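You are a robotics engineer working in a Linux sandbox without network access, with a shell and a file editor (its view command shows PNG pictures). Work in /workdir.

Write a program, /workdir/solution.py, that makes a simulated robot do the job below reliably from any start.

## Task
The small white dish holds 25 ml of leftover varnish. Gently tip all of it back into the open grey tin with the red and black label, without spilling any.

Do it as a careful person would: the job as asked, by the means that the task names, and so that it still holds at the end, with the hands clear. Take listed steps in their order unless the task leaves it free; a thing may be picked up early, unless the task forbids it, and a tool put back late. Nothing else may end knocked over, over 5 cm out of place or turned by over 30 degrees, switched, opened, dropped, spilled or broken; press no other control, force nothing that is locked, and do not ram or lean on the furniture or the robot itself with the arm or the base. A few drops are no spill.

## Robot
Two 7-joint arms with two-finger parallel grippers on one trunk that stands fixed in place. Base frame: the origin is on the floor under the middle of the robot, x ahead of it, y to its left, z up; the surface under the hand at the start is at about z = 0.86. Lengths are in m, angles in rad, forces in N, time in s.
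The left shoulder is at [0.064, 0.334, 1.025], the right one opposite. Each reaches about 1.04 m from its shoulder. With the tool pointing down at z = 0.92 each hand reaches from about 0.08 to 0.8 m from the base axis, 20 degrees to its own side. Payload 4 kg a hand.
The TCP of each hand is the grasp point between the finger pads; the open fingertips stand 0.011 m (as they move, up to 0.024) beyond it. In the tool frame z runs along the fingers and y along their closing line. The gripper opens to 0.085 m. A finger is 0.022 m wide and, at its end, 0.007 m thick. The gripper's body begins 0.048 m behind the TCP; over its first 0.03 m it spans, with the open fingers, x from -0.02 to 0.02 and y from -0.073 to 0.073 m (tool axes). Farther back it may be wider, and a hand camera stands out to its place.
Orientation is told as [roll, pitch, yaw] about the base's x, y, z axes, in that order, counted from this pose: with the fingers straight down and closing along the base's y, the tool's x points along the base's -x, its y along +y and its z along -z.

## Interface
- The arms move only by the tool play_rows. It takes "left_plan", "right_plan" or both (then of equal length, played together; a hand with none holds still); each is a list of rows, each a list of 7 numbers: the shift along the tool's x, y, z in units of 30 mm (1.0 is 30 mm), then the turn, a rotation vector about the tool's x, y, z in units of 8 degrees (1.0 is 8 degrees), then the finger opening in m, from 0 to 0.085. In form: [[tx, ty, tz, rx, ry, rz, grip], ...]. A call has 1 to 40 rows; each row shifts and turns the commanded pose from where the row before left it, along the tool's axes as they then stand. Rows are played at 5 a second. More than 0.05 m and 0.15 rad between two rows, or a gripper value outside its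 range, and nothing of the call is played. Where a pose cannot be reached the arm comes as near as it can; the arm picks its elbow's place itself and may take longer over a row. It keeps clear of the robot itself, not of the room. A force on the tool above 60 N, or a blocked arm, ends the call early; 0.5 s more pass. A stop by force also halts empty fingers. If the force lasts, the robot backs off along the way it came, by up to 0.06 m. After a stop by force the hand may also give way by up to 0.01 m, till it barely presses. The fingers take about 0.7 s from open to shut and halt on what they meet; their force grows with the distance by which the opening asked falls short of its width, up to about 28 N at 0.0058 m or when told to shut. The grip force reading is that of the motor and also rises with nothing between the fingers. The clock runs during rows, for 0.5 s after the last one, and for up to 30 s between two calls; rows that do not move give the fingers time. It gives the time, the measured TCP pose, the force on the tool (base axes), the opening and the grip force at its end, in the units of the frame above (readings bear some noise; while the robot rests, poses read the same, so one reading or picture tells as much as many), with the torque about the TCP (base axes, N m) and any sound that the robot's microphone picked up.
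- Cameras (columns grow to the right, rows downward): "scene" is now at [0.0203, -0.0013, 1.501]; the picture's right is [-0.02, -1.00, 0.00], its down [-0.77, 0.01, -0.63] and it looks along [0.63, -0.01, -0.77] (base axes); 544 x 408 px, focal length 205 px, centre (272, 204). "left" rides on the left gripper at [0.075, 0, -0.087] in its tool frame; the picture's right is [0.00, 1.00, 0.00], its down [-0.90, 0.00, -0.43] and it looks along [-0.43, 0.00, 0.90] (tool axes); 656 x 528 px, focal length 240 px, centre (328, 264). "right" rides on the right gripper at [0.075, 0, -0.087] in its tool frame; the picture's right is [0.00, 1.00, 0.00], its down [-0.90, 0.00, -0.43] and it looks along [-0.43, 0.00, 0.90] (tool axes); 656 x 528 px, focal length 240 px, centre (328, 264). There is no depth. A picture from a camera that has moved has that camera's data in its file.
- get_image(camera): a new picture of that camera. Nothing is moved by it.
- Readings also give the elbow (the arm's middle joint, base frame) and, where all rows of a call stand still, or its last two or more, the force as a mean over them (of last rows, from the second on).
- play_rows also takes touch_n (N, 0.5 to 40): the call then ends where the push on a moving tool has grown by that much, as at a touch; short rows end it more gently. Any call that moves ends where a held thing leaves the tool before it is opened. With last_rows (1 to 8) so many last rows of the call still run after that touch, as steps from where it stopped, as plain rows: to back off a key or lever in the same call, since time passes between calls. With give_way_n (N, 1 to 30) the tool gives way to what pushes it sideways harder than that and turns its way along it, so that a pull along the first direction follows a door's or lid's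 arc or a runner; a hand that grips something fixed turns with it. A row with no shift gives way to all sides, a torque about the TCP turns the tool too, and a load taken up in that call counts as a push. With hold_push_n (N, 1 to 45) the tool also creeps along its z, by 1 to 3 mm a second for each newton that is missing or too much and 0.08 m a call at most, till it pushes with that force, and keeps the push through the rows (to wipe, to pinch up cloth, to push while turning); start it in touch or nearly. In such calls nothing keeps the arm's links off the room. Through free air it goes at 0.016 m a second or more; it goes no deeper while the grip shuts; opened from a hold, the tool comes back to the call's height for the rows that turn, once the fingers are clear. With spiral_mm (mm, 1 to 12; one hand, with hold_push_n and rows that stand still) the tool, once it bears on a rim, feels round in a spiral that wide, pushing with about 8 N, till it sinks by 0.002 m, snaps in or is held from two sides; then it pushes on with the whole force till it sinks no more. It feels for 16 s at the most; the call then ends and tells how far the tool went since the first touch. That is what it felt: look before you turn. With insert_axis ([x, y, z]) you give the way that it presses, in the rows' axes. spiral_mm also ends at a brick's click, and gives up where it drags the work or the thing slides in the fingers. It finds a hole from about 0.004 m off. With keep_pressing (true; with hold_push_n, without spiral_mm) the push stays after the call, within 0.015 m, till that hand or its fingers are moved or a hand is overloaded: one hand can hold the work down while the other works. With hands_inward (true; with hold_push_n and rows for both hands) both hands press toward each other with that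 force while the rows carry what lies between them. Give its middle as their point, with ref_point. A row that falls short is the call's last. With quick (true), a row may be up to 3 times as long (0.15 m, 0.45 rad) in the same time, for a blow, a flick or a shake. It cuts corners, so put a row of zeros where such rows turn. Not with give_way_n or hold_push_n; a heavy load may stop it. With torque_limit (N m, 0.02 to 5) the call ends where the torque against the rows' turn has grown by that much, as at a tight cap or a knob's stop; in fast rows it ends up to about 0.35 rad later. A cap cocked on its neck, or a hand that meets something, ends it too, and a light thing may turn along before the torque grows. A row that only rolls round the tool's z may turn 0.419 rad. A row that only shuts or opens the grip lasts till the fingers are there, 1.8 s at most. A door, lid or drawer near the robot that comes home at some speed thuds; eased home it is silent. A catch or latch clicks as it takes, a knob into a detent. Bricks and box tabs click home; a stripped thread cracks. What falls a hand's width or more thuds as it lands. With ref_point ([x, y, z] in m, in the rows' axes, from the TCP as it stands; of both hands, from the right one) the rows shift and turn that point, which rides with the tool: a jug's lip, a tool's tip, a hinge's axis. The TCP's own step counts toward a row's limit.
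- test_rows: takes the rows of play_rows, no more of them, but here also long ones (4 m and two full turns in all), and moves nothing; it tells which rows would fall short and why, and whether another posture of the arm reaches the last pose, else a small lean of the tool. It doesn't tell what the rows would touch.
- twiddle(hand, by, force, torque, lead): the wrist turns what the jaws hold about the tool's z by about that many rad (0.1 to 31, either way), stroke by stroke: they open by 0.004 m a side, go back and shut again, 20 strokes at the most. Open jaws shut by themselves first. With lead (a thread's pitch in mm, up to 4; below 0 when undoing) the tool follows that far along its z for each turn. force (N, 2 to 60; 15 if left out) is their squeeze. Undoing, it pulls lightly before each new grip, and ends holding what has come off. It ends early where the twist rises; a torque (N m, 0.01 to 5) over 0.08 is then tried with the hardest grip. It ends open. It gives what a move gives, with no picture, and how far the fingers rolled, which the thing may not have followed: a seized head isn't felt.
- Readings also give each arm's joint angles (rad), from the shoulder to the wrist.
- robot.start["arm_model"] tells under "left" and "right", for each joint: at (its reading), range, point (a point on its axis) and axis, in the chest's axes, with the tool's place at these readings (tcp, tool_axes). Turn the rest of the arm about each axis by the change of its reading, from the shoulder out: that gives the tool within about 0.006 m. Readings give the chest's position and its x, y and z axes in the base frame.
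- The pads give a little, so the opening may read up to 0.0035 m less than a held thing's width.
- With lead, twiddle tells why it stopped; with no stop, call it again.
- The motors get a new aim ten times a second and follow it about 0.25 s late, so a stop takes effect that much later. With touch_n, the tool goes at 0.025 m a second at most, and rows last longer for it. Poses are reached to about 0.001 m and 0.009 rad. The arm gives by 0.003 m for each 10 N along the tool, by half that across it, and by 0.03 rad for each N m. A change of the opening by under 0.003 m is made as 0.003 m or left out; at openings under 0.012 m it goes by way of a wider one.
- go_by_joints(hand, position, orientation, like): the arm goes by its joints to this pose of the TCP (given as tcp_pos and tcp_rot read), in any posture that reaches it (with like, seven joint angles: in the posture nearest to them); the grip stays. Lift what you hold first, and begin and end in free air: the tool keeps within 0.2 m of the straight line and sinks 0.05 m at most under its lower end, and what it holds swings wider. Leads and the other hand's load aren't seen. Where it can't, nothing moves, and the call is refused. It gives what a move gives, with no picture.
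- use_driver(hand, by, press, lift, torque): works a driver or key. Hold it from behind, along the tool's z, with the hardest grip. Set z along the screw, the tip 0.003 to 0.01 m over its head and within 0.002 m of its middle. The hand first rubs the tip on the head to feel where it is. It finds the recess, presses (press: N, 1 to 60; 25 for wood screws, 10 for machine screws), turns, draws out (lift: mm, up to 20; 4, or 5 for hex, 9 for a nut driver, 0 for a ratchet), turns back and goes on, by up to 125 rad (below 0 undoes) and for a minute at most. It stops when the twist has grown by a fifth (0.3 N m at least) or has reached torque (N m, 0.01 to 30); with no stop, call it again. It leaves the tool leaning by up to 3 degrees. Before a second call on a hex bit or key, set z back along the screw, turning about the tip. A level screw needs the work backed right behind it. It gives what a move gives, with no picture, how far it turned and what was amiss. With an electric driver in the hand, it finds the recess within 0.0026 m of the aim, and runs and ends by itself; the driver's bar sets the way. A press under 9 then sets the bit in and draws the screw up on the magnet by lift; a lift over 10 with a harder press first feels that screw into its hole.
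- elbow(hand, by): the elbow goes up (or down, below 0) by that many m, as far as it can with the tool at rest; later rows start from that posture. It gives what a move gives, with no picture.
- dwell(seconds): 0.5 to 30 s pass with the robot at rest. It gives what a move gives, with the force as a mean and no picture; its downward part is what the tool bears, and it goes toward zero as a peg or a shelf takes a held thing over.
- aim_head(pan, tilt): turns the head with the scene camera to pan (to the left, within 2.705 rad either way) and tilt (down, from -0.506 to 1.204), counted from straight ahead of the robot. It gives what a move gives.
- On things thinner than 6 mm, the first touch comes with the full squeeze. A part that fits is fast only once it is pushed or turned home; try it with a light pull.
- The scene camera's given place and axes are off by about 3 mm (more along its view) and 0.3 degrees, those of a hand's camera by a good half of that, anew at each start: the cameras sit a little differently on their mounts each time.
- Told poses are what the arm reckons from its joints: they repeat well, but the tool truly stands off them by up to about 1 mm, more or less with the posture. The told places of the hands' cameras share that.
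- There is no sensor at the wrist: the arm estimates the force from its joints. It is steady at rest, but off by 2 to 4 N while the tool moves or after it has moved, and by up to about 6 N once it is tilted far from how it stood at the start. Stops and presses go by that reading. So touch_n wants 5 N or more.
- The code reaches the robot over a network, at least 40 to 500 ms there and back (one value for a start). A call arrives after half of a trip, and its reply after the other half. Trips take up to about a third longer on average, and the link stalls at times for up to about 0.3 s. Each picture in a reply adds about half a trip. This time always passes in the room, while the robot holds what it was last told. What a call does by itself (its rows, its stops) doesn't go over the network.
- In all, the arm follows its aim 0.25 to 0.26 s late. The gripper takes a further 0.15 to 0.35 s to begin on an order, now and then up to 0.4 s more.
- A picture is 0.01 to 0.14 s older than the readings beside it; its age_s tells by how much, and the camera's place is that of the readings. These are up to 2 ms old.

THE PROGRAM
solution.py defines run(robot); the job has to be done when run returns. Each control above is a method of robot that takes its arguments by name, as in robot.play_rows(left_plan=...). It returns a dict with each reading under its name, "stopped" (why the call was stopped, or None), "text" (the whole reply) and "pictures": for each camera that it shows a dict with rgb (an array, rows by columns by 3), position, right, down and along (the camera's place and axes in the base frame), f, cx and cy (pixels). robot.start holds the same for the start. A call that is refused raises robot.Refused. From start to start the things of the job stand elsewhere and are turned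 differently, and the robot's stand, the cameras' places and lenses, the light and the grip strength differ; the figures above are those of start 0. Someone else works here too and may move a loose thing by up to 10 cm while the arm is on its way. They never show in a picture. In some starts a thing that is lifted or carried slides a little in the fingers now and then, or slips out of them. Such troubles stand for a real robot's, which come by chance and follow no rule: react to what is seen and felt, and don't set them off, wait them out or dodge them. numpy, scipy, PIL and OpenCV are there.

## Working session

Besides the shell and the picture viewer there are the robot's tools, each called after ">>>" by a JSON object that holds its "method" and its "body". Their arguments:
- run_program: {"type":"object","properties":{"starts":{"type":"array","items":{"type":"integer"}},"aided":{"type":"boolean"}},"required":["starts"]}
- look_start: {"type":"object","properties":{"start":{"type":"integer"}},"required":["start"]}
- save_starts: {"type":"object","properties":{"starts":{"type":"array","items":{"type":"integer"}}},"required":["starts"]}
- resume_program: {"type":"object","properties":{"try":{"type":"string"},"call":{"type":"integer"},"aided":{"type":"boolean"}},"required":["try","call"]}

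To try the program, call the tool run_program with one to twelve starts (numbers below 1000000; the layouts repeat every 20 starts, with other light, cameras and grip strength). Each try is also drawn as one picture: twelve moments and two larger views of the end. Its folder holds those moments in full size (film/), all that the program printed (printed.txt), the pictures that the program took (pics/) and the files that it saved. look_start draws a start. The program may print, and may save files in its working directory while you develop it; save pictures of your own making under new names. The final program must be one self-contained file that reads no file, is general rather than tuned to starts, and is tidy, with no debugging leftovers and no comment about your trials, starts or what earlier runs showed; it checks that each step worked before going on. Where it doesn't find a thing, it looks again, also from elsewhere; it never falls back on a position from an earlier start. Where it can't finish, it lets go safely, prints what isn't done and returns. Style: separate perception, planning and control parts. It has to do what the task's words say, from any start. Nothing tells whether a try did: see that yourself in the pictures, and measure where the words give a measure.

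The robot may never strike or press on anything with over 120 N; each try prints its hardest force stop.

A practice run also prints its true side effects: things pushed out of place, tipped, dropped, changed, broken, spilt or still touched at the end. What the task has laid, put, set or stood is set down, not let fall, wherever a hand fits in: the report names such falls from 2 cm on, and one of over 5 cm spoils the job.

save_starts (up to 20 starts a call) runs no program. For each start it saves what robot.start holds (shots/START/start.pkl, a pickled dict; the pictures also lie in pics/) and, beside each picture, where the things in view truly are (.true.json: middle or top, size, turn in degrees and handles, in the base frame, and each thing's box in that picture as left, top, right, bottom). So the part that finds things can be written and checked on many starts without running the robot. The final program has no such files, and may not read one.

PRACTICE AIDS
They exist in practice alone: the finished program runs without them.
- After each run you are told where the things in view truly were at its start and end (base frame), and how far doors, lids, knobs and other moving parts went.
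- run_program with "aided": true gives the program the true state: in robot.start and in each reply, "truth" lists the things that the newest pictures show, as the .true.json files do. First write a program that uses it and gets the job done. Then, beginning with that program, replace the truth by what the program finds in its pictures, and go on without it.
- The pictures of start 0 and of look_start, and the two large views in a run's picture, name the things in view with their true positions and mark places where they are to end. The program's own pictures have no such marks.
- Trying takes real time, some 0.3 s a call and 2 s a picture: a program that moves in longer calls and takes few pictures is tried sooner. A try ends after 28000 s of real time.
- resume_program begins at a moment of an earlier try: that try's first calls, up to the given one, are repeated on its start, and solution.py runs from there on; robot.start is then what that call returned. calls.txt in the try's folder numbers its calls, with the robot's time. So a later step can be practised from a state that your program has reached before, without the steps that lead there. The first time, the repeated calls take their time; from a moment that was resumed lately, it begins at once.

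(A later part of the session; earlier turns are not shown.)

>>> {"method": "run_program", "body": {"starts": [500030,511131,522232,533333,544434,555535,566636,577737,588838,599939]}}

```text
start 500030: the program ran to its end; ended at 122 s after 49 calls; force stops 0; side effects: none; picture: runs/037_start500030/film.png
truly, at the start (base frame, m): glue dish middle [0.561, -0.056, 0.881], turned -143.0 degrees; polyurethane tin middle [0.407, -0.121, 0.926], turned -137.0 degrees; speed dial middle [0.288, 0.053, 1.012], turned to 100.0 degrees (shut 0.0, open 200.0); sander switch middle [0.357, -0.03, 0.999], slid to -0.004 (shut -0.004, open 0.004); orbital sander middle [0.305, 0.031, 0.951], turned 128.0 degrees; clamp trigger middle [0.363, -0.379, 0.942], turned to -0.0 degrees (shut 0.0, open 22.0); clamp trigger middle [0.451, -0.363, 0.948], turned to -0.0 degrees (shut 0.0, open 22.0); block plane middle [0.35, -0.297, 0.926], turned 33.0 degrees; green-jawed bar clamp middle [0.395, -0.406, 0.904], turned 70.0 degrees; dust box middle [0.259, 0.09, 0.912], turned 128.0 degrees; beer caddy middle [0.442, 0.256, 0.942], turned 32.0 degrees; clamp release lever middle [0.396, -0.382, 0.931], turned to -0.0 degrees (shut 0.0, open 14.0); clamp release lever middle [0.485, -0.357, 0.948], turned to -0.0 degrees (shut 0.0, open 14.0); sliding jaw middle [0.489, -0.394, 0.953], slid to -0.0 (shut -0.04, open 0.15); cardboard box lid middle [0.357, -0.3, 0.904], turned to -0.0 degrees (shut 0.0, open 150.0); sliding jaw middle [0.387, -0.418, 0.927], slid to -0.0 (shut -0.05, open 0.14)
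truly, at the end (base frame, m): glue dish middle [0.561, -0.056, 0.881], turned -143.0 degrees; polyurethane tin middle [0.407, -0.121, 0.926], turned -137.0 degrees; glue cap middle [0.497, 0.572, 1.097], turned 28.0 degrees; sander switch middle [0.357, -0.03, 0.999], slid to -0.004 (shut -0.004, open 0.004); black-jawed bar clamp middle [0.541, -0.331, 0.945], turned 79.0 degrees; green-jawed bar clamp middle [0.604, -0.309, 0.913], turned 68.0 degrees; mains adapter middle [0.682, -0.097, 0.88], turned 82.0 degrees; black-jawed bar clamp middle [0.552, -0.309, 0.895], turned 79.0 degrees; wood shaving middle [0.468, -0.025, 0.871], turned 120.0 degrees; wood shaving middle [0.569, 0.053, 0.869], turned -130.0 degrees; wood shaving middle [0.603, 0.052, 0.871], turned 175.0 degrees; speed dial middle [0.288, 0.053, 1.012], turned to 100.0 degrees (shut 0.0, open 200.0); orbital sander middle [0.305, 0.031, 0.951], turned 128.0 degrees; spring clamp handle middle [0.68, -0.161, 0.869], turned to -0.0 degrees (shut 0.0, open 34.0); black-jawed bar clamp middle [0.45, -0.383, 0.915], turned 60.0 degrees; beer caddy middle [0.442, 0.256, 0.942], turned 32.0 degrees
truly, parts that move: speed dial turns from 0 (shut) to 200 (open) degrees: 100 at the start, 100 to 100 on the way, 100 at the end; sander switch slides from -4 (shut) to 4 (open) mm: -4 at the start, -4 to -4 on the way, -4 at the end; clamp trigger turns from 0 (shut) to 22 (open) degrees: -0 at the start, -0 to -0 on the way, -0 at the end; clamp trigger turns from 0 (shut) to 22 (open) degrees: -0 at the start, -0 to -0 on the way, -0 at the end; clamp release lever turns from 0 (shut) to 14 (open) degrees: -0 at the start, -0 to -0 on the way, -0 at the end; clamp release lever turns from 0 (shut) to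 14 (open) degrees: -0 at the start, -0 to -0 on the way, -0 at the end; sliding jaw slides from -40 (shut) to 150 (open) mm: -0 at the start, -0 to -0 on the way, 0 at the end; cardboard box lid turns from 0 (shut) to 150 (open) degrees: -0 at the start, -0 to -0 on the way, -0 at the end
Done: the varnish is in the tin and the dish stands in its place.

start 511131: the program ran to its end; ended at 111 s after 49 calls; force stops 0; side effects: none; picture: runs/037_start511131/film.png
truly, at the start (base frame, m): glue dish middle [0.521, -0.056, 0.881], turned 140.0 degrees; polyurethane tin middle [0.357, -0.121, 0.926], turned -137.0 degrees; sander switch middle [0.307, -0.029, 0.999], slid to -0.004 (shut -0.004, open 0.004); speed dial middle [0.238, 0.053, 1.012], turned to 100.0 degrees (shut 0.0, open 200.0); orbital sander middle [0.255, 0.031, 0.951], turned 128.0 degrees; green-jawed bar clamp middle [0.345, -0.406, 0.904], turned 70.0 degrees; block plane middle [0.3, -0.297, 0.926], turned 33.0 degrees; beer caddy middle [0.392, 0.256, 0.942], turned 32.0 degrees; clamp trigger middle [0.401, -0.363, 0.948], turned to -0.0 degrees (shut 0.0, open 22.0); cardboard box lid middle [0.307, -0.3, 0.904], turned to -0.0 degrees (shut 0.0, open 150.0); black-jawed bar clamp middle [0.4, -0.383, 0.915], turned 60.0 degrees; clamp trigger middle [0.313, -0.379, 0.942], turned to -0.0 degrees (shut 0.0, open 22.0); clamp release lever middle [0.435, -0.356, 0.948], turned to -0.0 degrees (shut 0.0, open 14.0); black-jawed bar clamp middle [0.491, -0.331, 0.945], turned 79.0 degrees; clamp release lever middle [0.346, -0.382, 0.931], turned to -0.0 degrees (shut 0.0, open 14.0); claw hammer middle [0.346, -0.249, 0.872], turned 4.0 degrees
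truly, at the end (base frame, m): glue dish middle [0.52, -0.056, 0.881], turned 140.0 degrees; polyurethane tin middle [0.357, -0.121, 0.926], turned -137.0 degrees; sander switch middle [0.307, -0.029, 0.999], slid to -0.004 (shut -0.004, open 0.004); black-jawed bar clamp middle [0.491, -0.331, 0.945], turned 79.0 degrees; green-jawed bar clamp middle [0.554, -0.309, 0.913], turned 68.0 degrees; mains adapter middle [0.632, -0.097, 0.88], turned 82.0 degrees; black-jawed bar clamp middle [0.502, -0.308, 0.895], turned 79.0 degrees; wood shaving middle [0.418, -0.024, 0.871], turned 120.0 degrees; wood shaving middle [0.553, 0.052, 0.871], turned 175.0 degrees; wood shaving middle [0.519, 0.054, 0.869], turned -130.0 degrees; spring clamp handle middle [0.63, -0.161, 0.869], turned to -0.0 degrees (shut 0.0, open 34.0); beer caddy middle [0.392, 0.256, 0.942], turned 32.0 degrees; speed dial middle [0.238, 0.053, 1.012], turned to 100.0 degrees (shut 0.0, open 200.0); black-jawed bar clamp middle [0.4, -0.383, 0.915], turned 60.0 degrees; orbital sander middle [0.255, 0.031, 0.951], turned 128.0 degrees; adapter lead middle [0.661, -0.205, 0.886]
truly, parts that move: sander switch slides from -4 (shut) to 4 (open) mm: -4 at the start, -4 to -4 on the way, -4 at the end; speed dial turns from 0 (shut) to 200 (open) degrees: 100 at the start, 100 to 100 on the way, 100 at the end; clamp trigger turns from 0 (shut) to 22 (open) degrees: -0 at the start, -0 to -0 on the way, -0 at the end; cardboard box lid turns from 0 (shut) to 150 (open) degrees: -0 at the start, -0 to -0 on the way, -0 at the end; clamp trigger turns from 0 (shut) to 22 (open) degrees: -0 at the start, -0 to -0 on the way, -0 at the end; clamp release lever turns from 0 (shut) to 14 (open) degrees: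 -0 at the start, -0 to -0 on the way, -0 at the end; clamp release lever turns from 0 (shut) to 14 (open) degrees: -0 at the start, -0 to -0 on the way, -0 at the end; clamp trigger turns from 0 (shut) to 22 (open) degrees: -0 at the start, -0 to -0 on the way, -0 at the end
Done: the varnish is in the tin and the dish stands in its place.

start 522232: the program ran to its end; ended at 130 s after 49 calls; force stops 0; side effects: none; picture: runs/037_start522232/film.png
truly, at the start (base frame, m): glue dish middle [0.576, -0.076, 0.881], turned -76.0 degrees; polyurethane tin middle [0.407, -0.171, 0.926], turned -137.0 degrees; speed dial middle [0.288, 0.003, 1.012], turned to 100.0 degrees (shut 0.0, open 200.0); sander switch middle [0.357, -0.079, 0.999], slid to -0.004 (shut -0.004, open 0.004); orbital sander middle [0.305, -0.019, 0.951], turned 128.0 degrees; block plane middle [0.35, -0.347, 0.926], turned 33.0 degrees; green-jawed bar clamp middle [0.395, -0.456, 0.904], turned 70.0 degrees; clamp trigger middle [0.363, -0.429, 0.942], turned to -0.0 degrees (shut 0.0, open 22.0); clamp trigger middle [0.451, -0.413, 0.948], turned to -0.0 degrees (shut 0.0, open 22.0); beer caddy middle [0.442, 0.206, 0.942], turned 32.0 degrees; cardboard box lid middle [0.357, -0.35, 0.904], turned to -0.0 degrees (shut 0.0, open 150.0); clamp release lever middle [0.485, -0.406, 0.948], turned to -0.0 degrees (shut 0.0, open 14.0); clamp release lever middle [0.396, -0.432, 0.931], turned to -0.0 degrees (shut 0.0, open 14.0); black-jawed bar clamp middle [0.45, -0.433, 0.915], turned 60.0 degrees; dust box middle [0.259, 0.04, 0.912], turned 128.0 degrees; sliding jaw middle [0.489, -0.443, 0.953], slid to -0.0 (shut -0.04, open 0.15)
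truly, at the end (base frame, m): glue dish middle [0.573, -0.075, 0.881], turned -81.0 degrees; polyurethane tin middle [0.407, -0.171, 0.926], turned -137.0 degrees; sander switch middle [0.357, -0.079, 0.999], slid to -0.004 (shut -0.004, open 0.004); wood shaving middle [0.603, 0.002, 0.871], turned 175.0 degrees; wood shaving middle [0.569, 0.004, 0.869], turned -130.0 degrees; mains adapter middle [0.682, -0.147, 0.88], turned 82.0 degrees; wood shaving middle [0.666, -0.068, 0.863], turned -20.0 degrees; wood shaving middle [0.468, -0.074, 0.871], turned 120.0 degrees; black-jawed bar clamp middle [0.541, -0.381, 0.945], turned 79.0 degrees; green-jawed bar clamp middle [0.604, -0.359, 0.913], turned 68.0 degrees; black-jawed bar clamp middle [0.552, -0.358, 0.895], turned 79.0 degrees; spring clamp handle middle [0.68, -0.211, 0.869], turned to -0.0 degrees (shut 0.0, open 34.0); barrel plug middle [0.747, -0.104, 0.864], turned 100.0 degrees; plywood work board middle [0.474, 0.05, 0.863], turned 90.0 degrees; spring clamp middle [0.698, -0.233, 0.869], turned -145.0 degrees; orbital sander middle [0.305, -0.019, 0.951], turned 128.0 degrees
truly, parts that move: speed dial turns from 0 (shut) to 200 (open) degrees: 100 at the start, 100 to 100 on the way, 100 at the end; sander switch slides from -4 (shut) to 4 (open) mm: -4 at the start, -4 to -4 on the way, -4 at the end; clamp trigger turns from 0 (shut) to 22 (open) degrees: -0 at the start, -0 to -0 on the way, -0 at the end; clamp trigger turns from 0 (shut) to 22 (open) degrees: -0 at the start, -0 to -0 on the way, -0 at the end; cardboard box lid turns from 0 (shut) to 150 (open) degrees: -0 at the start, -0 to -0 on the way, -0 at the end; clamp release lever turns from 0 (shut) to 14 (open) degrees: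 -0 at the start, -0 to -0 on the way, -0 at the end; clamp release lever turns from 0 (shut) to 14 (open) degrees: -0 at the start, -0 to -0 on the way, -0 at the end; sliding jaw slides from -40 (shut) to 150 (open) mm: -0 at the start, -0 to -0 on the way, -0 at the end
Done: the varnish is in the tin and the dish stands in its place.

start 533333: the program ran to its end; ended at 117 s after 49 calls; force stops 0; side effects: none; picture: runs/037_start533333/film.png
truly, at the start (base frame, m): glue dish middle [0.491, -0.068, 0.881], turned 114.0 degrees; polyurethane tin middle [0.357, -0.121, 0.926], turned -137.0 degrees; sander switch middle [0.307, -0.03, 0.999], slid to -0.004 (shut -0.004, open 0.004); speed dial middle [0.238, 0.053, 1.012], turned to 100.0 degrees (shut 0.0, open 200.0); green-jawed bar clamp middle [0.345, -0.406, 0.904], turned 70.0 degrees; block plane middle [0.3, -0.297, 0.926], turned 33.0 degrees; clamp trigger middle [0.401, -0.363, 0.948], turned to -0.0 degrees (shut 0.0, open 22.0); cardboard box lid middle [0.307, -0.3, 0.904], turned to -0.0 degrees (shut 0.0, open 150.0); clamp trigger middle [0.313, -0.379, 0.942], turned to -0.0 degrees (shut 0.0, open 22.0); beer caddy middle [0.392, 0.256, 0.942], turned 32.0 degrees; black-jawed bar clamp middle [0.4, -0.383, 0.915], turned 60.0 degrees; clamp release lever middle [0.435, -0.357, 0.948], turned to -0.0 degrees (shut 0.0, open 14.0); orbital sander middle [0.255, 0.031, 0.951], turned 128.0 degrees; black-jawed bar clamp middle [0.49, -0.331, 0.945], turned 79.0 degrees; clamp release lever middle [0.346, -0.382, 0.931], turned to -0.0 degrees (shut 0.0, open 14.0); claw hammer middle [0.346, -0.249, 0.872], turned 4.0 degrees
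truly, at the end (base frame, m): glue dish middle [0.491, -0.069, 0.881], turned 115.0 degrees; polyurethane tin middle [0.357, -0.121, 0.926], turned -137.0 degrees; sander switch middle [0.307, -0.03, 0.999], slid to -0.004 (shut -0.004, open 0.004); black-jawed bar clamp middle [0.491, -0.331, 0.945], turned 79.0 degrees; green-jawed bar clamp middle [0.554, -0.309, 0.913], turned 68.0 degrees; black-jawed bar clamp middle [0.502, -0.309, 0.895], turned 79.0 degrees; wood shaving middle [0.418, -0.025, 0.871], turned 120.0 degrees; mains adapter middle [0.632, -0.097, 0.88], turned 82.0 degrees; speed dial middle [0.238, 0.053, 1.012], turned to 100.0 degrees (shut 0.0, open 200.0); orbital sander middle [0.255, 0.031, 0.951], turned 128.0 degrees; wood shaving middle [0.519, 0.053, 0.869], turned -130.0 degrees; wood shaving middle [0.553, 0.052, 0.871], turned 175.0 degrees; black-jawed bar clamp middle [0.4, -0.383, 0.915], turned 60.0 degrees; bottle cap middle [0.706, 0.451, 1.09], turned -23.0 degrees; bottle cap middle [0.717, 0.385, 1.09], turned -70.0 degrees; spring clamp handle middle [0.63, -0.161, 0.869], turned to -0.0 degrees (shut 0.0, open 34.0)
truly, parts that move: sander switch slides from -4 (shut) to 4 (open) mm: -4 at the start, -4 to -4 on the way, -4 at the end; speed dial turns from 0 (shut) to 200 (open) degrees: 100 at the start, 100 to 100 on the way, 100 at the end; clamp trigger turns from 0 (shut) to 22 (open) degrees: -0 at the start, -0 to -0 on the way, -0 at the end; cardboard box lid turns from 0 (shut) to 150 (open) degrees: -0 at the start, -0 to -0 on the way, -0 at the end; clamp trigger turns from 0 (shut) to 22 (open) degrees: -0 at the start, -0 to -0 on the way, -0 at the end; clamp release lever turns from 0 (shut) to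 14 (open) degrees: -0 at the start, -0 to -0 on the way, -0 at the end; clamp release lever turns from 0 (shut) to 14 (open) degrees: -0 at the start, -0 to -0 on the way, -0 at the end; clamp trigger turns from 0 (shut) to 22 (open) degrees: -0 at the start, -0 to -0 on the way, -0 at the end
Done: the varnish is in the tin and the dish stands in its place.

start 544434: the program ran to its end; ended at 119 s after 49 calls; force stops 0; side effects: spilled 1 ml, and the words allow no drop; picture: runs/037_start544434/film.png
truly, at the start (base frame, m): glue dish middle [0.533, -0.037, 0.881], turned -109.0 degrees; polyurethane tin middle [0.357, -0.121, 0.926], turned -137.0 degrees; sander switch middle [0.307, -0.03, 0.999], slid to -0.004 (shut -0.004, open 0.004); speed dial middle [0.238, 0.053, 1.012], turned to 100.0 degrees (shut 0.0, open 200.0); orbital sander middle [0.255, 0.031, 0.951], turned 128.0 degrees; green-jawed bar clamp middle [0.345, -0.406, 0.904], turned 70.0 degrees; beer caddy middle [0.392, 0.256, 0.942], turned 32.0 degrees; block plane middle [0.3, -0.297, 0.926], turned 33.0 degrees; black-jawed bar clamp middle [0.4, -0.383, 0.915], turned 60.0 degrees; black-jawed bar clamp middle [0.49, -0.331, 0.945], turned 79.0 degrees; clamp trigger middle [0.401, -0.363, 0.948], turned to -0.0 degrees (shut 0.0, open 22.0); cardboard box lid middle [0.307, -0.3, 0.904], turned to -0.0 degrees (shut 0.0, open 150.0); clamp release lever middle [0.435, -0.357, 0.948], turned to -0.0 degrees (shut 0.0, open 14.0); clamp trigger middle [0.313, -0.379, 0.942], turned to -0.0 degrees (shut 0.0, open 22.0); dust box middle [0.209, 0.09, 0.912], turned 128.0 degrees; claw hammer middle [0.346, -0.249, 0.872], turned 4.0 degrees
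truly, at the end (base frame, m): glue dish middle [0.532, -0.036, 0.881], turned -102.0 degrees; polyurethane tin middle [0.357, -0.121, 0.926], turned -137.0 degrees; glue cap middle [0.447, 0.572, 1.097], turned 28.0 degrees; sander switch middle [0.307, -0.03, 0.999], slid to -0.004 (shut -0.004, open 0.004); black-jawed bar clamp middle [0.491, -0.331, 0.945], turned 79.0 degrees; mains adapter middle [0.632, -0.097, 0.88], turned 82.0 degrees; green-jawed bar clamp middle [0.554, -0.309, 0.913], turned 68.0 degrees; wood shaving middle [0.553, 0.052, 0.871], turned 175.0 degrees; wood shaving middle [0.519, 0.053, 0.869], turned -130.0 degrees; wood shaving middle [0.418, -0.025, 0.871], turned 120.0 degrees; black-jawed bar clamp middle [0.502, -0.309, 0.895], turned 79.0 degrees; bottle cap middle [0.706, 0.451, 1.09], turned -23.0 degrees; bottle cap middle [0.717, 0.385, 1.09], turned -70.0 degrees; spring clamp handle middle [0.63, -0.161, 0.869], turned to -0.0 degrees (shut 0.0, open 34.0); beer caddy middle [0.392, 0.256, 0.942], turned 32.0 degrees; speed dial middle [0.238, 0.053, 1.012], turned to 100.0 degrees (shut 0.0, open 200.0)
truly, parts that move: sander switch slides from -4 (shut) to 4 (open) mm: -4 at the start, -4 to -4 on the way, -4 at the end; speed dial turns from 0 (shut) to 200 (open) degrees: 100 at the start, 100 to 100 on the way, 100 at the end; clamp trigger turns from 0 (shut) to 22 (open) degrees: -0 at the start, -0 to -0 on the way, -0 at the end; cardboard box lid turns from 0 (shut) to 150 (open) degrees: -0 at the start, -0 to -0 on the way, -0 at the end; clamp release lever turns from 0 (shut) to 14 (open) degrees: -0 at the start, -0 to -0 on the way, -0 at the end; clamp trigger turns from 0 (shut) to 22 (open) degrees: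 -0 at the start, -0 to -0 on the way, -0 at the end; clamp trigger turns from 0 (shut) to 22 (open) degrees: -0 at the start, -0 to -0 on the way, -0 at the end; sanding pad turns from 0 (shut) to 360 (open) degrees: 0 at the start, 0 to 0 on the way, 0 at the end
Done: the varnish is in the tin and the dish stands in its place.

start 555535: the program ran to its end; ended at 122 s after 49 calls; force stops 0; side effects: none; picture: runs/037_start555535/film.png
truly, at the start (base frame, m): glue dish middle [0.545, -0.059, 0.881], turned 160.0 degrees; polyurethane tin middle [0.407, -0.121, 0.926], turned -137.0 degrees; speed dial middle [0.288, 0.053, 1.012], turned to 100.0 degrees (shut 0.0, open 200.0); sander switch middle [0.357, -0.03, 0.999], slid to -0.004 (shut -0.004, open 0.004); orbital sander middle [0.305, 0.031, 0.951], turned 128.0 degrees; block plane middle [0.35, -0.297, 0.926], turned 33.0 degrees; beer caddy middle [0.442, 0.256, 0.942], turned 32.0 degrees; dust box middle [0.259, 0.09, 0.912], turned 128.0 degrees; green-jawed bar clamp middle [0.395, -0.406, 0.904], turned 70.0 degrees; cardboard box lid middle [0.357, -0.3, 0.904], turned to -0.0 degrees (shut 0.0, open 150.0); clamp trigger middle [0.363, -0.379, 0.942], turned to -0.0 degrees (shut 0.0, open 22.0); clamp trigger middle [0.451, -0.363, 0.948], turned to -0.0 degrees (shut 0.0, open 22.0); clamp release lever middle [0.396, -0.382, 0.931], turned to -0.0 degrees (shut 0.0, open 14.0); black-jawed bar clamp middle [0.45, -0.383, 0.915], turned 60.0 degrees; clamp release lever middle [0.485, -0.357, 0.948], turned to -0.0 degrees (shut 0.0, open 14.0); sanding pad middle [0.325, 0.005, 0.872], turned to 0.0 degrees (shut 0.0, open 360.0)
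truly, at the end (base frame, m): glue dish middle [0.544, -0.059, 0.881], turned 159.0 degrees; polyurethane tin middle [0.407, -0.121, 0.926], turned -137.0 degrees; sander switch middle [0.357, -0.03, 0.999], slid to -0.004 (shut -0.004, open 0.004); black-jawed bar clamp middle [0.541, -0.331, 0.945], turned 79.0 degrees; green-jawed bar clamp middle [0.604, -0.309, 0.913], turned 68.0 degrees; wood shaving middle [0.468, -0.025, 0.871], turned 120.0 degrees; black-jawed bar clamp middle [0.552, -0.309, 0.895], turned 79.0 degrees; mains adapter middle [0.682, -0.097, 0.88], turned 82.0 degrees; speed dial middle [0.288, 0.053, 1.012], turned to 100.0 degrees (shut 0.0, open 200.0); wood shaving middle [0.603, 0.052, 0.871], turned 175.0 degrees; orbital sander middle [0.305, 0.031, 0.951], turned 128.0 degrees; black-jawed bar clamp middle [0.45, -0.383, 0.915], turned 60.0 degrees; spring clamp handle middle [0.68, -0.161, 0.869], turned to -0.0 degrees (shut 0.0, open 34.0); beer caddy middle [0.442, 0.256, 0.942], turned 32.0 degrees; wood glue bottle middle [0.497, 0.572, 0.974], turned 28.0 degrees; plywood work board middle [0.474, 0.1, 0.863], turned 90.0 degrees
truly, parts that move: speed dial turns from 0 (shut) to 200 (open) degrees: 100 at the start, 100 to 100 on the way, 100 at the end; sander switch slides from -4 (shut) to 4 (open) mm: -4 at the start, -4 to -4 on the way, -4 at the end; cardboard box lid turns from 0 (shut) to 150 (open) degrees: -0 at the start, -0 to -0 on the way, -0 at the end; clamp trigger turns from 0 (shut) to 22 (open) degrees: -0 at the start, -0 to -0 on the way, -0 at the end; clamp trigger turns from 0 (shut) to 22 (open) degrees: -0 at the start, -0 to -0 on the way, -0 at the end; clamp release lever turns from 0 (shut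) to 14 (open) degrees: -0 at the start, -0 to -0 on the way, -0 at the end; clamp release lever turns from 0 (shut) to 14 (open) degrees: -0 at the start, -0 to -0 on the way, -0 at the end; sanding pad turns from 0 (shut) to 360 (open) degrees: 0 at the start, 0 to 0 on the way, 0 at the end
Done: the varnish is in the tin and the dish stands in its place.

start 566636: the program ran to its end; ended at 111 s after 49 calls; force stops 0; side effects: none; picture: runs/037_start566636/film.png
truly, at the start (base frame, m): glue dish middle [0.519, -0.036, 0.881], turned 63.0 degrees; polyurethane tin middle [0.357, -0.121, 0.926], turned -137.0 degrees; speed dial middle [0.238, 0.053, 1.012], turned to 100.0 degrees (shut 0.0, open 200.0); sander switch middle [0.307, -0.029, 0.999], slid to -0.004 (shut -0.004, open 0.004); clamp trigger middle [0.401, -0.363, 0.948], turned to -0.0 degrees (shut 0.0, open 22.0); clamp release lever middle [0.435, -0.356, 0.948], turned to -0.0 degrees (shut 0.0, open 14.0); green-jawed bar clamp middle [0.345, -0.406, 0.904], turned 70.0 degrees; clamp trigger middle [0.313, -0.379, 0.942], turned to -0.0 degrees (shut 0.0, open 22.0); sliding jaw middle [0.439, -0.393, 0.953], slid to -0.0 (shut -0.04, open 0.15); beer caddy middle [0.392, 0.256, 0.942], turned 32.0 degrees; clamp release lever middle [0.346, -0.382, 0.931], turned to -0.0 degrees (shut 0.0, open 14.0); black-jawed bar clamp middle [0.4, -0.383, 0.915], turned 60.0 degrees; block plane middle [0.3, -0.297, 0.926], turned 33.0 degrees; orbital sander middle [0.255, 0.031, 0.951], turned 128.0 degrees; clamp trigger middle [0.46, -0.323, 0.925], turned to -0.0 degrees (shut 0.0, open 22.0); cardboard box lid middle [0.307, -0.3, 0.904], turned to -0.0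 degrees (shut 0.0, open 150.0)
truly, at the end (base frame, m): glue dish middle [0.523, -0.032, 0.881], turned 71.0 degrees; polyurethane tin middle [0.357, -0.121, 0.926], turned -137.0 degrees; sander switch middle [0.307, -0.029, 0.999], slid to -0.004 (shut -0.004, open 0.004); black-jawed bar clamp middle [0.491, -0.331, 0.945], turned 79.0 degrees; mains adapter middle [0.632, -0.097, 0.88], turned 82.0 degrees; green-jawed bar clamp middle [0.554, -0.309, 0.913], turned 68.0 degrees; wood shaving middle [0.553, 0.052, 0.871], turned 175.0 degrees; wood shaving middle [0.519, 0.054, 0.869], turned -130.0 degrees; wood shaving middle [0.418, -0.024, 0.871], turned 120.0 degrees; black-jawed bar clamp middle [0.502, -0.308, 0.895], turned 79.0 degrees; bottle cap middle [0.706, 0.452, 1.09], turned -23.0 degrees; speed dial middle [0.238, 0.053, 1.012], turned to 100.0 degrees (shut 0.0, open 200.0); bottle cap middle [0.717, 0.385, 1.09], turned -70.0 degrees; orbital sander middle [0.255, 0.031, 0.951], turned 128.0 degrees; beer caddy middle [0.392, 0.256, 0.942], turned 32.0 degrees; spring clamp handle middle [0.63, -0.161, 0.869], turned to -0.0 degrees (shut 0.0, open 34.0)
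truly, parts that move: speed dial turns from 0 (shut) to 200 (open) degrees: 100 at the start, 100 to 100 on the way, 100 at the end; sander switch slides from -4 (shut) to 4 (open) mm: -4 at the start, -4 to -4 on the way, -4 at the end; clamp trigger turns from 0 (shut) to 22 (open) degrees: -0 at the start, -0 to -0 on the way, -0 at the end; clamp release lever turns from 0 (shut) to 14 (open) degrees: -0 at the start, -0 to -0 on the way, -0 at the end; clamp trigger turns from 0 (shut) to 22 (open) degrees: -0 at the start, -0 to -0 on the way, -0 at the end; sliding jaw slides from -40 (shut) to 150 (open) mm: -0 at the start, -0 to -0 on the way, -0 at the end; clamp release lever turns from 0 (shut) to 14 (open) degrees: -0 at the start, -0 to -0 on the way, -0 at the end; clamp trigger turns from 0 (shut) to 22 (open) degrees: -0 at the start, -0 to -0 on the way, -0 at the end
Done: the varnish is in the tin and the dish stands in its place.

start 577737: the program ran to its end; ended at 114 s after 49 calls; force stops 0; side effects: none; picture: runs/037_start577737/film.png
truly, at the start (base frame, m): glue dish middle [0.527, -0.023, 0.881], turned 45.0 degrees; polyurethane tin middle [0.357, -0.121, 0.926], turned -137.0 degrees; sander switch middle [0.307, -0.03, 0.999], slid to -0.004 (shut -0.004, open 0.004); speed dial middle [0.238, 0.053, 1.012], turned to 100.0 degrees (shut 0.0, open 200.0); green-jawed bar clamp middle [0.345, -0.406, 0.904], turned 70.0 degrees; orbital sander middle [0.255, 0.031, 0.951], turned 128.0 degrees; block plane middle [0.3, -0.297, 0.926], turned 33.0 degrees; black-jawed bar clamp middle [0.4, -0.383, 0.915], turned 60.0 degrees; black-jawed bar clamp middle [0.49, -0.331, 0.945], turned 79.0 degrees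; beer caddy middle [0.392, 0.256, 0.942], turned 32.0 degrees; clamp trigger middle [0.401, -0.363, 0.948], turned to -0.0 degrees (shut 0.0, open 22.0); cardboard box lid middle [0.307, -0.3, 0.904], turned to -0.0 degrees (shut 0.0, open 150.0); clamp release lever middle [0.435, -0.357, 0.948], turned to -0.0 degrees (shut 0.0, open 14.0); clamp trigger middle [0.313, -0.379, 0.942], turned to -0.0 degrees (shut 0.0, open 22.0); claw hammer middle [0.346, -0.249, 0.872], turned 4.0 degrees; clamp trigger middle [0.46, -0.323, 0.925], turned to -0.0 degrees (shut 0.0, open 22.0)
truly, at the end (base frame, m): glue dish middle [0.527, -0.024, 0.881], turned 46.0 degrees; polyurethane tin middle [0.357, -0.121, 0.926], turned -137.0 degrees; wood shaving middle [0.553, 0.052, 0.871], turned 175.0 degrees; wood shaving middle [0.519, 0.053, 0.869], turned -130.0 degrees; mains adapter middle [0.632, -0.097, 0.88], turned 82.0 degrees; wood shaving middle [0.616, -0.018, 0.863], turned -20.0 degrees; sander switch middle [0.307, -0.03, 0.999], slid to -0.004 (shut -0.004, open 0.004); wood shaving middle [0.418, -0.025, 0.871], turned 120.0 degrees; black-jawed bar clamp middle [0.491, -0.331, 0.945], turned 79.0 degrees; green-jawed bar clamp middle [0.554, -0.309, 0.913], turned 68.0 degrees; glue cap middle [0.447, 0.572, 1.097], turned 28.0 degrees; black-jawed bar clamp middle [0.502, -0.309, 0.895], turned 79.0 degrees; spring clamp handle middle [0.63, -0.161, 0.869], turned to -0.0 degrees (shut 0.0, open 34.0); barrel plug middle [0.697, -0.054, 0.864], turned 100.0 degrees; plywood work board middle [0.424, 0.1, 0.863], turned 90.0 degrees; spring clamp middle [0.648, -0.184, 0.869], turned -146.0 degrees
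truly, parts that move: sander switch slides from -4 (shut) to 4 (open) mm: -4 at the start, -4 to -4 on the way, -4 at the end; speed dial turns from 0 (shut) to 200 (open) degrees: 100 at the start, 100 to 100 on the way, 100 at the end; clamp trigger turns from 0 (shut) to 22 (open) degrees: -0 at the start, -0 to -0 on the way, -0 at the end; cardboard box lid turns from 0 (shut) to 150 (open) degrees: -0 at the start, -0 to -0 on the way, -0 at the end; clamp release lever turns from 0 (shut) to 14 (open) degrees: -0 at the start, -0 to -0 on the way, -0 at the end; clamp trigger turns from 0 (shut) to 22 (open) degrees: -0 at the start, -0 to -0 on the way, -0 at the end; clamp trigger turns from 0 (shut) to 22 (open) degrees: -0 at the start, -0 to -0 on the way, -0 at the end; sanding pad turns from 0 (shut) to 360 (open) degrees: 0 at the start, 0 to 0 on the way, 0 at the end
Done: the varnish is in the tin and the dish stands in its place.

start 588838: the program ran to its end; ended at 126 s after 49 calls; force stops 0; side effects: none; picture: runs/037_start588838/film.png
truly, at the start (base frame, m): glue dish middle [0.495, -0.071, 0.881], turned -157.0 degrees; polyurethane tin middle [0.357, -0.121, 0.926], turned -137.0 degrees; sander switch middle [0.307, -0.029, 0.999], slid to -0.004 (shut -0.004, open 0.004); speed dial middle [0.238, 0.053, 1.012], turned to 100.0 degrees (shut 0.0, open 200.0); clamp trigger middle [0.401, -0.363, 0.948], turned to -0.0 degrees (shut 0.0, open 22.0); clamp release lever middle [0.435, -0.356, 0.948], turned to -0.0 degrees (shut 0.0, open 14.0); green-jawed bar clamp middle [0.345, -0.406, 0.904], turned 70.0 degrees; black-jawed bar clamp middle [0.4, -0.383, 0.915], turned 60.0 degrees; sliding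 jaw middle [0.439, -0.393, 0.953], slid to -0.0 (shut -0.04, open 0.15); black-jawed bar clamp middle [0.491, -0.331, 0.945], turned 79.0 degrees; clamp trigger middle [0.46, -0.323, 0.925], turned to -0.0 degrees (shut 0.0, open 22.0); clamp trigger middle [0.313, -0.379, 0.942], turned to -0.0 degrees (shut 0.0, open 22.0); block plane middle [0.3, -0.297, 0.926], turned 33.0 degrees; clamp release lever middle [0.346, -0.382, 0.931], turned to -0.0 degrees (shut 0.0, open 14.0); orbital sander middle [0.255, 0.031, 0.951], turned 128.0 degrees; cardboard box lid middle [0.307, -0.3, 0.904], turned to -0.0 degrees (shut 0.0, open 150.0)
truly, at the end (base frame, m): glue dish middle [0.494, -0.071, 0.881], turned -157.0 degrees; polyurethane tin middle [0.357, -0.121, 0.926], turned -137.0 degrees; glue cap middle [0.447, 0.572, 1.097], turned 28.0 degrees; sander switch middle [0.307, -0.029, 0.999], slid to -0.004 (shut -0.004, open 0.004); black-jawed bar clamp middle [0.491, -0.331, 0.945], turned 79.0 degrees; green-jawed bar clamp middle [0.554, -0.309, 0.913], turned 68.0 degrees; black-jawed bar clamp middle [0.502, -0.308, 0.895], turned 79.0 degrees; wood shaving middle [0.418, -0.024, 0.871], turned 120.0 degrees; mains adapter middle [0.632, -0.097, 0.88], turned 82.0 degrees; speed dial middle [0.238, 0.053, 1.012], turned to 100.0 degrees (shut 0.0, open 200.0); wood shaving middle [0.553, 0.052, 0.871], turned 175.0 degrees; orbital sander middle [0.255, 0.031, 0.951], turned 128.0 degrees; black-jawed bar clamp middle [0.4, -0.383, 0.915], turned 60.0 degrees; bottle cap middle [0.706, 0.452, 1.09], turned -23.0 degrees; bottle cap middle [0.717, 0.385, 1.09], turned -70.0 degrees; spring clamp handle middle [0.63, -0.161, 0.869], turned to -0.0 degrees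 (shut 0.0, open 34.0)
truly, parts that move: sander switch slides from -4 (shut) to 4 (open) mm: -4 at the start, -4 to -4 on the way, -4 at the end; speed dial turns from 0 (shut) to 200 (open) degrees: 100 at the start, 100 to 100 on the way, 100 at the end; clamp trigger turns from 0 (shut) to 22 (open) degrees: -0 at the start, -0 to -0 on the way, -0 at the end; clamp release lever turns from 0 (shut) to 14 (open) degrees: -0 at the start, -0 to -0 on the way, -0 at the end; sliding jaw slides from -40 (shut) to 150 (open) mm: -0 at the start, -0 to -0 on the way, -0 at the end; clamp trigger turns from 0 (shut) to 22 (open) degrees: -0 at the start, -0 to -0 on the way, -0 at the end; clamp trigger turns from 0 (shut) to 22 (open) degrees: -0 at the start, -0 to -0 on the way, -0 at the end; clamp release lever turns from 0 (shut) to 14 (open) degrees: -0 at the start, -0 to -0 on the way, -0 at the end
Done: the varnish is in the tin and the dish stands in its place.

start 599939: the program ran to its end; ended at 124 s after 51 calls; force stops 0; side effects: none; picture: runs/037_start599939/film.png
truly, at the start (base frame, m): glue dish middle [0.514, -0.055, 0.881], turned 101.0 degrees; polyurethane tin middle [0.357, -0.121, 0.926], turned -137.0 degrees; speed dial middle [0.238, 0.053, 1.012], turned to 100.0 degrees (shut 0.0, open 200.0); sander switch middle [0.307, -0.029, 0.999], slid to -0.004 (shut -0.004, open 0.004); clamp trigger middle [0.401, -0.363, 0.948], turned to -0.0 degrees (shut 0.0, open 22.0); clamp release lever middle [0.435, -0.356, 0.948], turned to -0.0 degrees (shut 0.0, open 14.0); green-jawed bar clamp middle [0.345, -0.406, 0.904], turned 70.0 degrees; orbital sander middle [0.255, 0.031, 0.951], turned 128.0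 degrees; black-jawed bar clamp middle [0.4, -0.383, 0.915], turned 60.0 degrees; sliding jaw middle [0.439, -0.393, 0.953], slid to -0.0 (shut -0.04, open 0.15); black-jawed bar clamp middle [0.491, -0.331, 0.945], turned 79.0 degrees; clamp trigger middle [0.46, -0.323, 0.925], turned to -0.0 degrees (shut 0.0, open 22.0); beer caddy middle [0.392, 0.256, 0.942], turned 32.0 degrees; clamp trigger middle [0.313, -0.379, 0.942], turned to -0.0 degrees (shut 0.0, open 22.0); block plane middle [0.3, -0.297, 0.926], turned 33.0 degrees; clamp release lever middle [0.346, -0.382, 0.931], turned to -0.0 degrees (shut 0.0, open 14.0)
truly, at the end (base frame, m): glue dish middle [0.513, -0.054, 0.881], turned 101.0 degrees; polyurethane tin middle [0.357, -0.121, 0.926], turned -137.0 degrees; glue cap middle [0.447, 0.572, 1.097], turned 28.0 degrees; sander switch middle [0.307, -0.029, 0.999], slid to -0.004 (shut -0.004, open 0.004); black-jawed bar clamp middle [0.491, -0.331, 0.945], turned 79.0 degrees; green-jawed bar clamp middle [0.554, -0.309, 0.913], turned 68.0 degrees; mains adapter middle [0.632, -0.097, 0.88], turned 82.0 degrees; black-jawed bar clamp middle [0.502, -0.308, 0.895], turned 79.0 degrees; wood shaving middle [0.418, -0.024, 0.871], turned 120.0 degrees; wood shaving middle [0.553, 0.052, 0.871], turned 175.0 degrees; wood shaving middle [0.519, 0.054, 0.869], turned -130.0 degrees; bottle cap middle [0.706, 0.452, 1.09], turned -23.0 degrees; bottle cap middle [0.717, 0.385, 1.09], turned -70.0 degrees; speed dial middle [0.238, 0.053, 1.012], turned to 100.0 degrees (shut 0.0, open 200.0); spring clamp handle middle [0.63, -0.161, 0.869], turned to -0.0 degrees (shut 0.0, open 34.0); orbital sander middle [0.255, 0.031, 0.951], turned 128.0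 degrees
truly, parts that move: speed dial turns from 0 (shut) to 200 (open) degrees: 100 at the start, 100 to 100 on the way, 100 at the end; sander switch slides from -4 (shut) to 4 (open) mm: -4 at the start, -4 to -4 on the way, -4 at the end; clamp trigger turns from 0 (shut) to 22 (open) degrees: -0 at the start, -0 to -0 on the way, -0 at the end; clamp release lever turns from 0 (shut) to 14 (open) degrees: -0 at the start, -0 to -0 on the way, -0 at the end; sliding jaw slides from -40 (shut) to 150 (open) mm: -0 at the start, -0 to -0 on the way, 0 at the end; clamp trigger turns from 0 (shut) to 22 (open) degrees: -0 at the start, -0 to -0 on the way, -0 at the end; clamp trigger turns from 0 (shut) to 22 (open) degrees: -0 at the start, -0 to -0 on the way, -0 at the end; clamp release lever turns from 0 (shut) to 14 (open) degrees: -0 at the start, -0 to -0 on the way, -0 at the end
Done: the varnish is in the tin and the dish stands in its place.
```

```bash
cd /workdir && cat dev/sheet.py && python3 dev/sheet.py 037
```

```text
import sys,glob,numpy as np,cv2
from PIL import Image
cols=[]
for d in sorted(glob.glob(f'runs/{sys.argv[1]}_*'),key=lambda x:int(x.split('start')[1])):
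    fs=sorted(glob.glob(d+'/pics/*_right.png'))[-3:]
    ims=[]
    for k,f in enumerate(fs):
        im=np.array(Image.open(f).convert('RGB'))
        im=im[170:430,198:458] if k<2 else im[130:490,148:508]
        ims.append(cv2.resize(im,(230,230),interpolation=cv2.INTER_AREA))
    cv2.putText(ims[0],d.split('start')[1],(3,16),0,0.6,(0,255,0),2)
    cols.append(np.hstack(ims))
while len(cols)%2: cols.append(cols[0]*0)
Image.fromarray(np.vstack([np.hstack(cols[i:i+2]) for i in range(0,len(cols),2)])).save('pics/a.png')
```

View /workdir/pics/a.png

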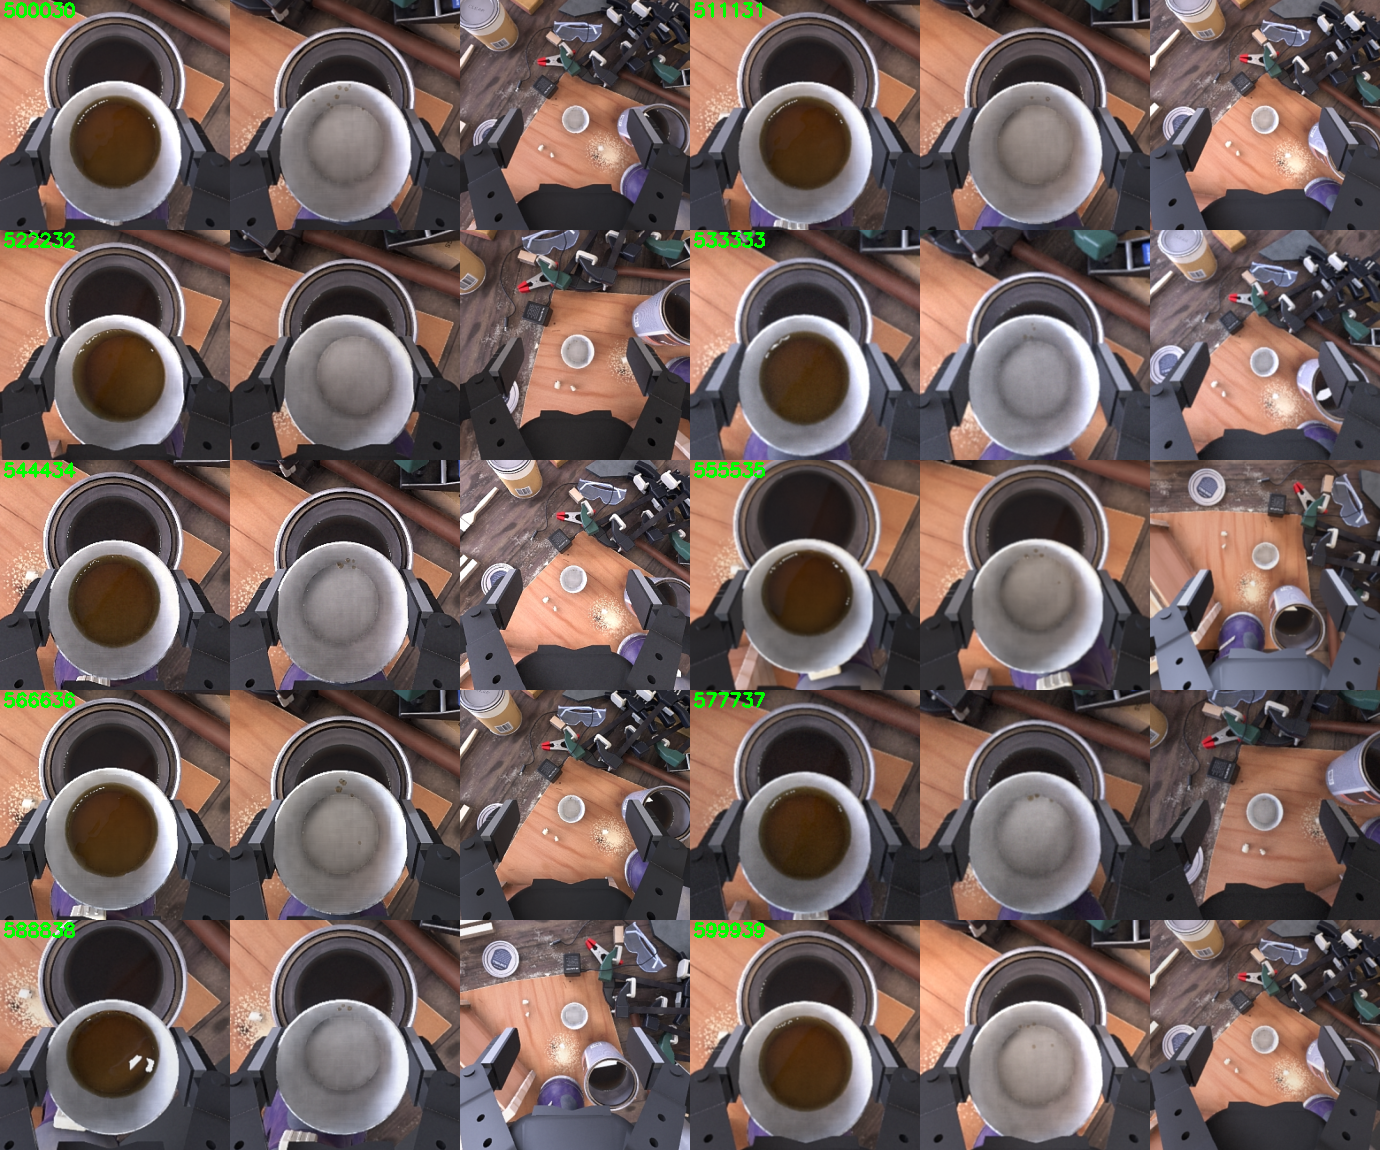

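```bash
cd /workdir && cat runs/037_start544434/calls.txt | sed -n 26,50p | tr '\n' ';'; ls runs/037_start544434/film runs/037_start544434/pics | tr '\n' ' '; echo; cat dev/pourx.py; cat dev/px.sh; cat dev/side.py; python3 -c "
import cv2, numpy as np, glob
fs=sorted(glob.glob('runs/037_start544434/pics/*_right.png'))
a=cv2.imread(fs[-3])[150:430,178:478]; b=cv2.imread(fs[-2])[150:430,178:478]; c=cv2.imread(fs[-1])[200:480,250:550]; d=cv2.imread(fs[-7])[180:460,250:550]
f=lambda i: cv2.resize(i,None,fx=2.3,fy=2.3,interpolation=cv2.INTER_CUBIC)
cv2.imwrite('pics/b.png',np.vstack([np.hstack([f(a),f(b)]),np.hstack([f(d),f(c)])]))
"
```

```text
26 48.7 s play_rows;27 48.9 s get_image;28 51.0 s play_rows;29 53.3 s play_rows;30 53.5 s get_image;31 58.2 s play_rows;32 58.4 s get_image;33 64.2 s play_rows;34 66.2 s play_rows;35 68.8 s play_rows;36 69.0 s get_image;37 70.2 s play_rows;38 78.1 s play_rows;39 84.8 s dwell;40 92.5 s play_rows;41 92.6 s get_image;42 94.6 s play_rows;43 100.1 s play_rows;44 107.6 s play_rows;45 111.4 s play_rows;46 112.8 s play_rows;47 115.7 s play_rows;48 118.8 s play_rows;49 119.0 s get_image;runs/037_start544434/film: 00_0s.png 01_19s.png 02_25s.png 03_36s.png 04_45s.png 05_58s.png 06_64s.png 07_78s.png 08_85s.png 09_100s.png 10_108s.png 11_119s.png  runs/037_start544434/pics: 000_left.json 000_left.png 000_right.json 000_right.png 000_scene.json 000_scene.png 005_right.json 005_right.png 007_right.json 007_right.png 010_right.json 010_right.png 012_right.json 012_right.png 014_right.json 014_right.png 017_right.json 017_right.png 019_right.json 019_right.png 021_right.json 021_right.png 024_right.json 024_right.png 028_right.json 028_right.png 031_right.json 031_right.png 033_right.json 033_right.png 037_right.json 037_right.png 040_right.json 040_right.png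 045_right.json 045_right.png 054_right.json 054_right.png 065_right.json 065_right.png 

def run(robot):
    global POUR_GAP
    A=Arm(robot,'right'); A.opening=SHUT
    tin=np.array([0.3583,-0.1225,0.9847]); az=np.radians(-44); grip=grip_with(np.radians(24))
    POUR_GAP=X.get('gap',0.02)
    def at(t): return tipped(tin+X.get('fwd',0)*heading(az),az,np.radians(t),grip)@grip
    A.move(at(17),GENTLE)
    top=X.get('top',102)
    if 'rate' in X:
        T=list(np.arange(17,top,X['rate']/5))[1:]+[top]
        for i in range(0,len(T),40):
            A.note(robot.play_rows(**A.rows_through([at(t) for t in T[i:i+40]])))
    else:
        for t in (34,38,42,46,51,56,62,68,85,102):
            if t<=top: A.move(at(t),GENTLE)
    A.wait(4)
    for t in (85,68,51,34,17,0):
        if t<top: A.move(at(t),STEADY)
    A.wait(1)
cd /workdir; cat src/[a-d]_*.py > solution.py; echo "X=dict($1)" >> solution.py; cat dev/pourx.py >> solution.py

import pickle
def look_at(cam, target, up=np.array([0,0,1.])):
    al=np.array(target,float)-cam; al/=np.linalg.norm(al)
    right=np.cross(al,up); right/=np.linalg.norm(right); down=np.cross(al,right)
    C=np.c_[right,down,al]; Ct=np.array([[0,1,0],[-0.9026,0,-0.4305],[-0.4305,0,0.9026]]).T
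    R=C@Ct.T
    return Pose(np.array(cam)-R@np.array([0.075,0,-0.087]), R)
def run(robot):
    global WRIST_STOP
    WRIST_STOP=0.0
    L,A=Arm(robot,'left'),Arm(robot,'right'); A.opening=SHUT
    tin=np.array([0.3583,-0.1225,0.9847]); az=np.radians(-44); grip=grip_with(np.radians(24))
    c=tin+0.01*UP-0.015*heading(az)
    goal=look_at(c+0.19*heading(np.radians(55))+0.15*UP,c)
    print(goal.p,np.degrees(azimuth_of(goal)))
    L.glide(goal.shifted(0.12*UP),BRISK); L.glide(goal,STEADY,touch_n=8); print(L.pose.p)
    WRIST_STOP=np.radians(-130)
    n=0
    def snap(t):
        nonlocal n
        for cam in ('left','right'):
            pickle.dump(dict(robot.get_image(camera=cam)),open(f'{cam[0]}{n:02d}_{t}.pkl','wb'))
        n+=1
    snap(17)
    for t in (34,38,42,46,51,56,62,68,85,102):
        A.move(tipped(tin,az,np.radians(t),grip)@grip,GENTLE); snap(t)
    A.wait(4)
    for t in (85,68,51,34,17,0):
        A.move(tipped(tin,az,np.radians(t),grip)@grip,STEADY)
        if t in (51,0): snap(t)
    A.move(A.pose.shifted(0.08*UP-0.1*heading(az)),STEADY); snap('end')
```

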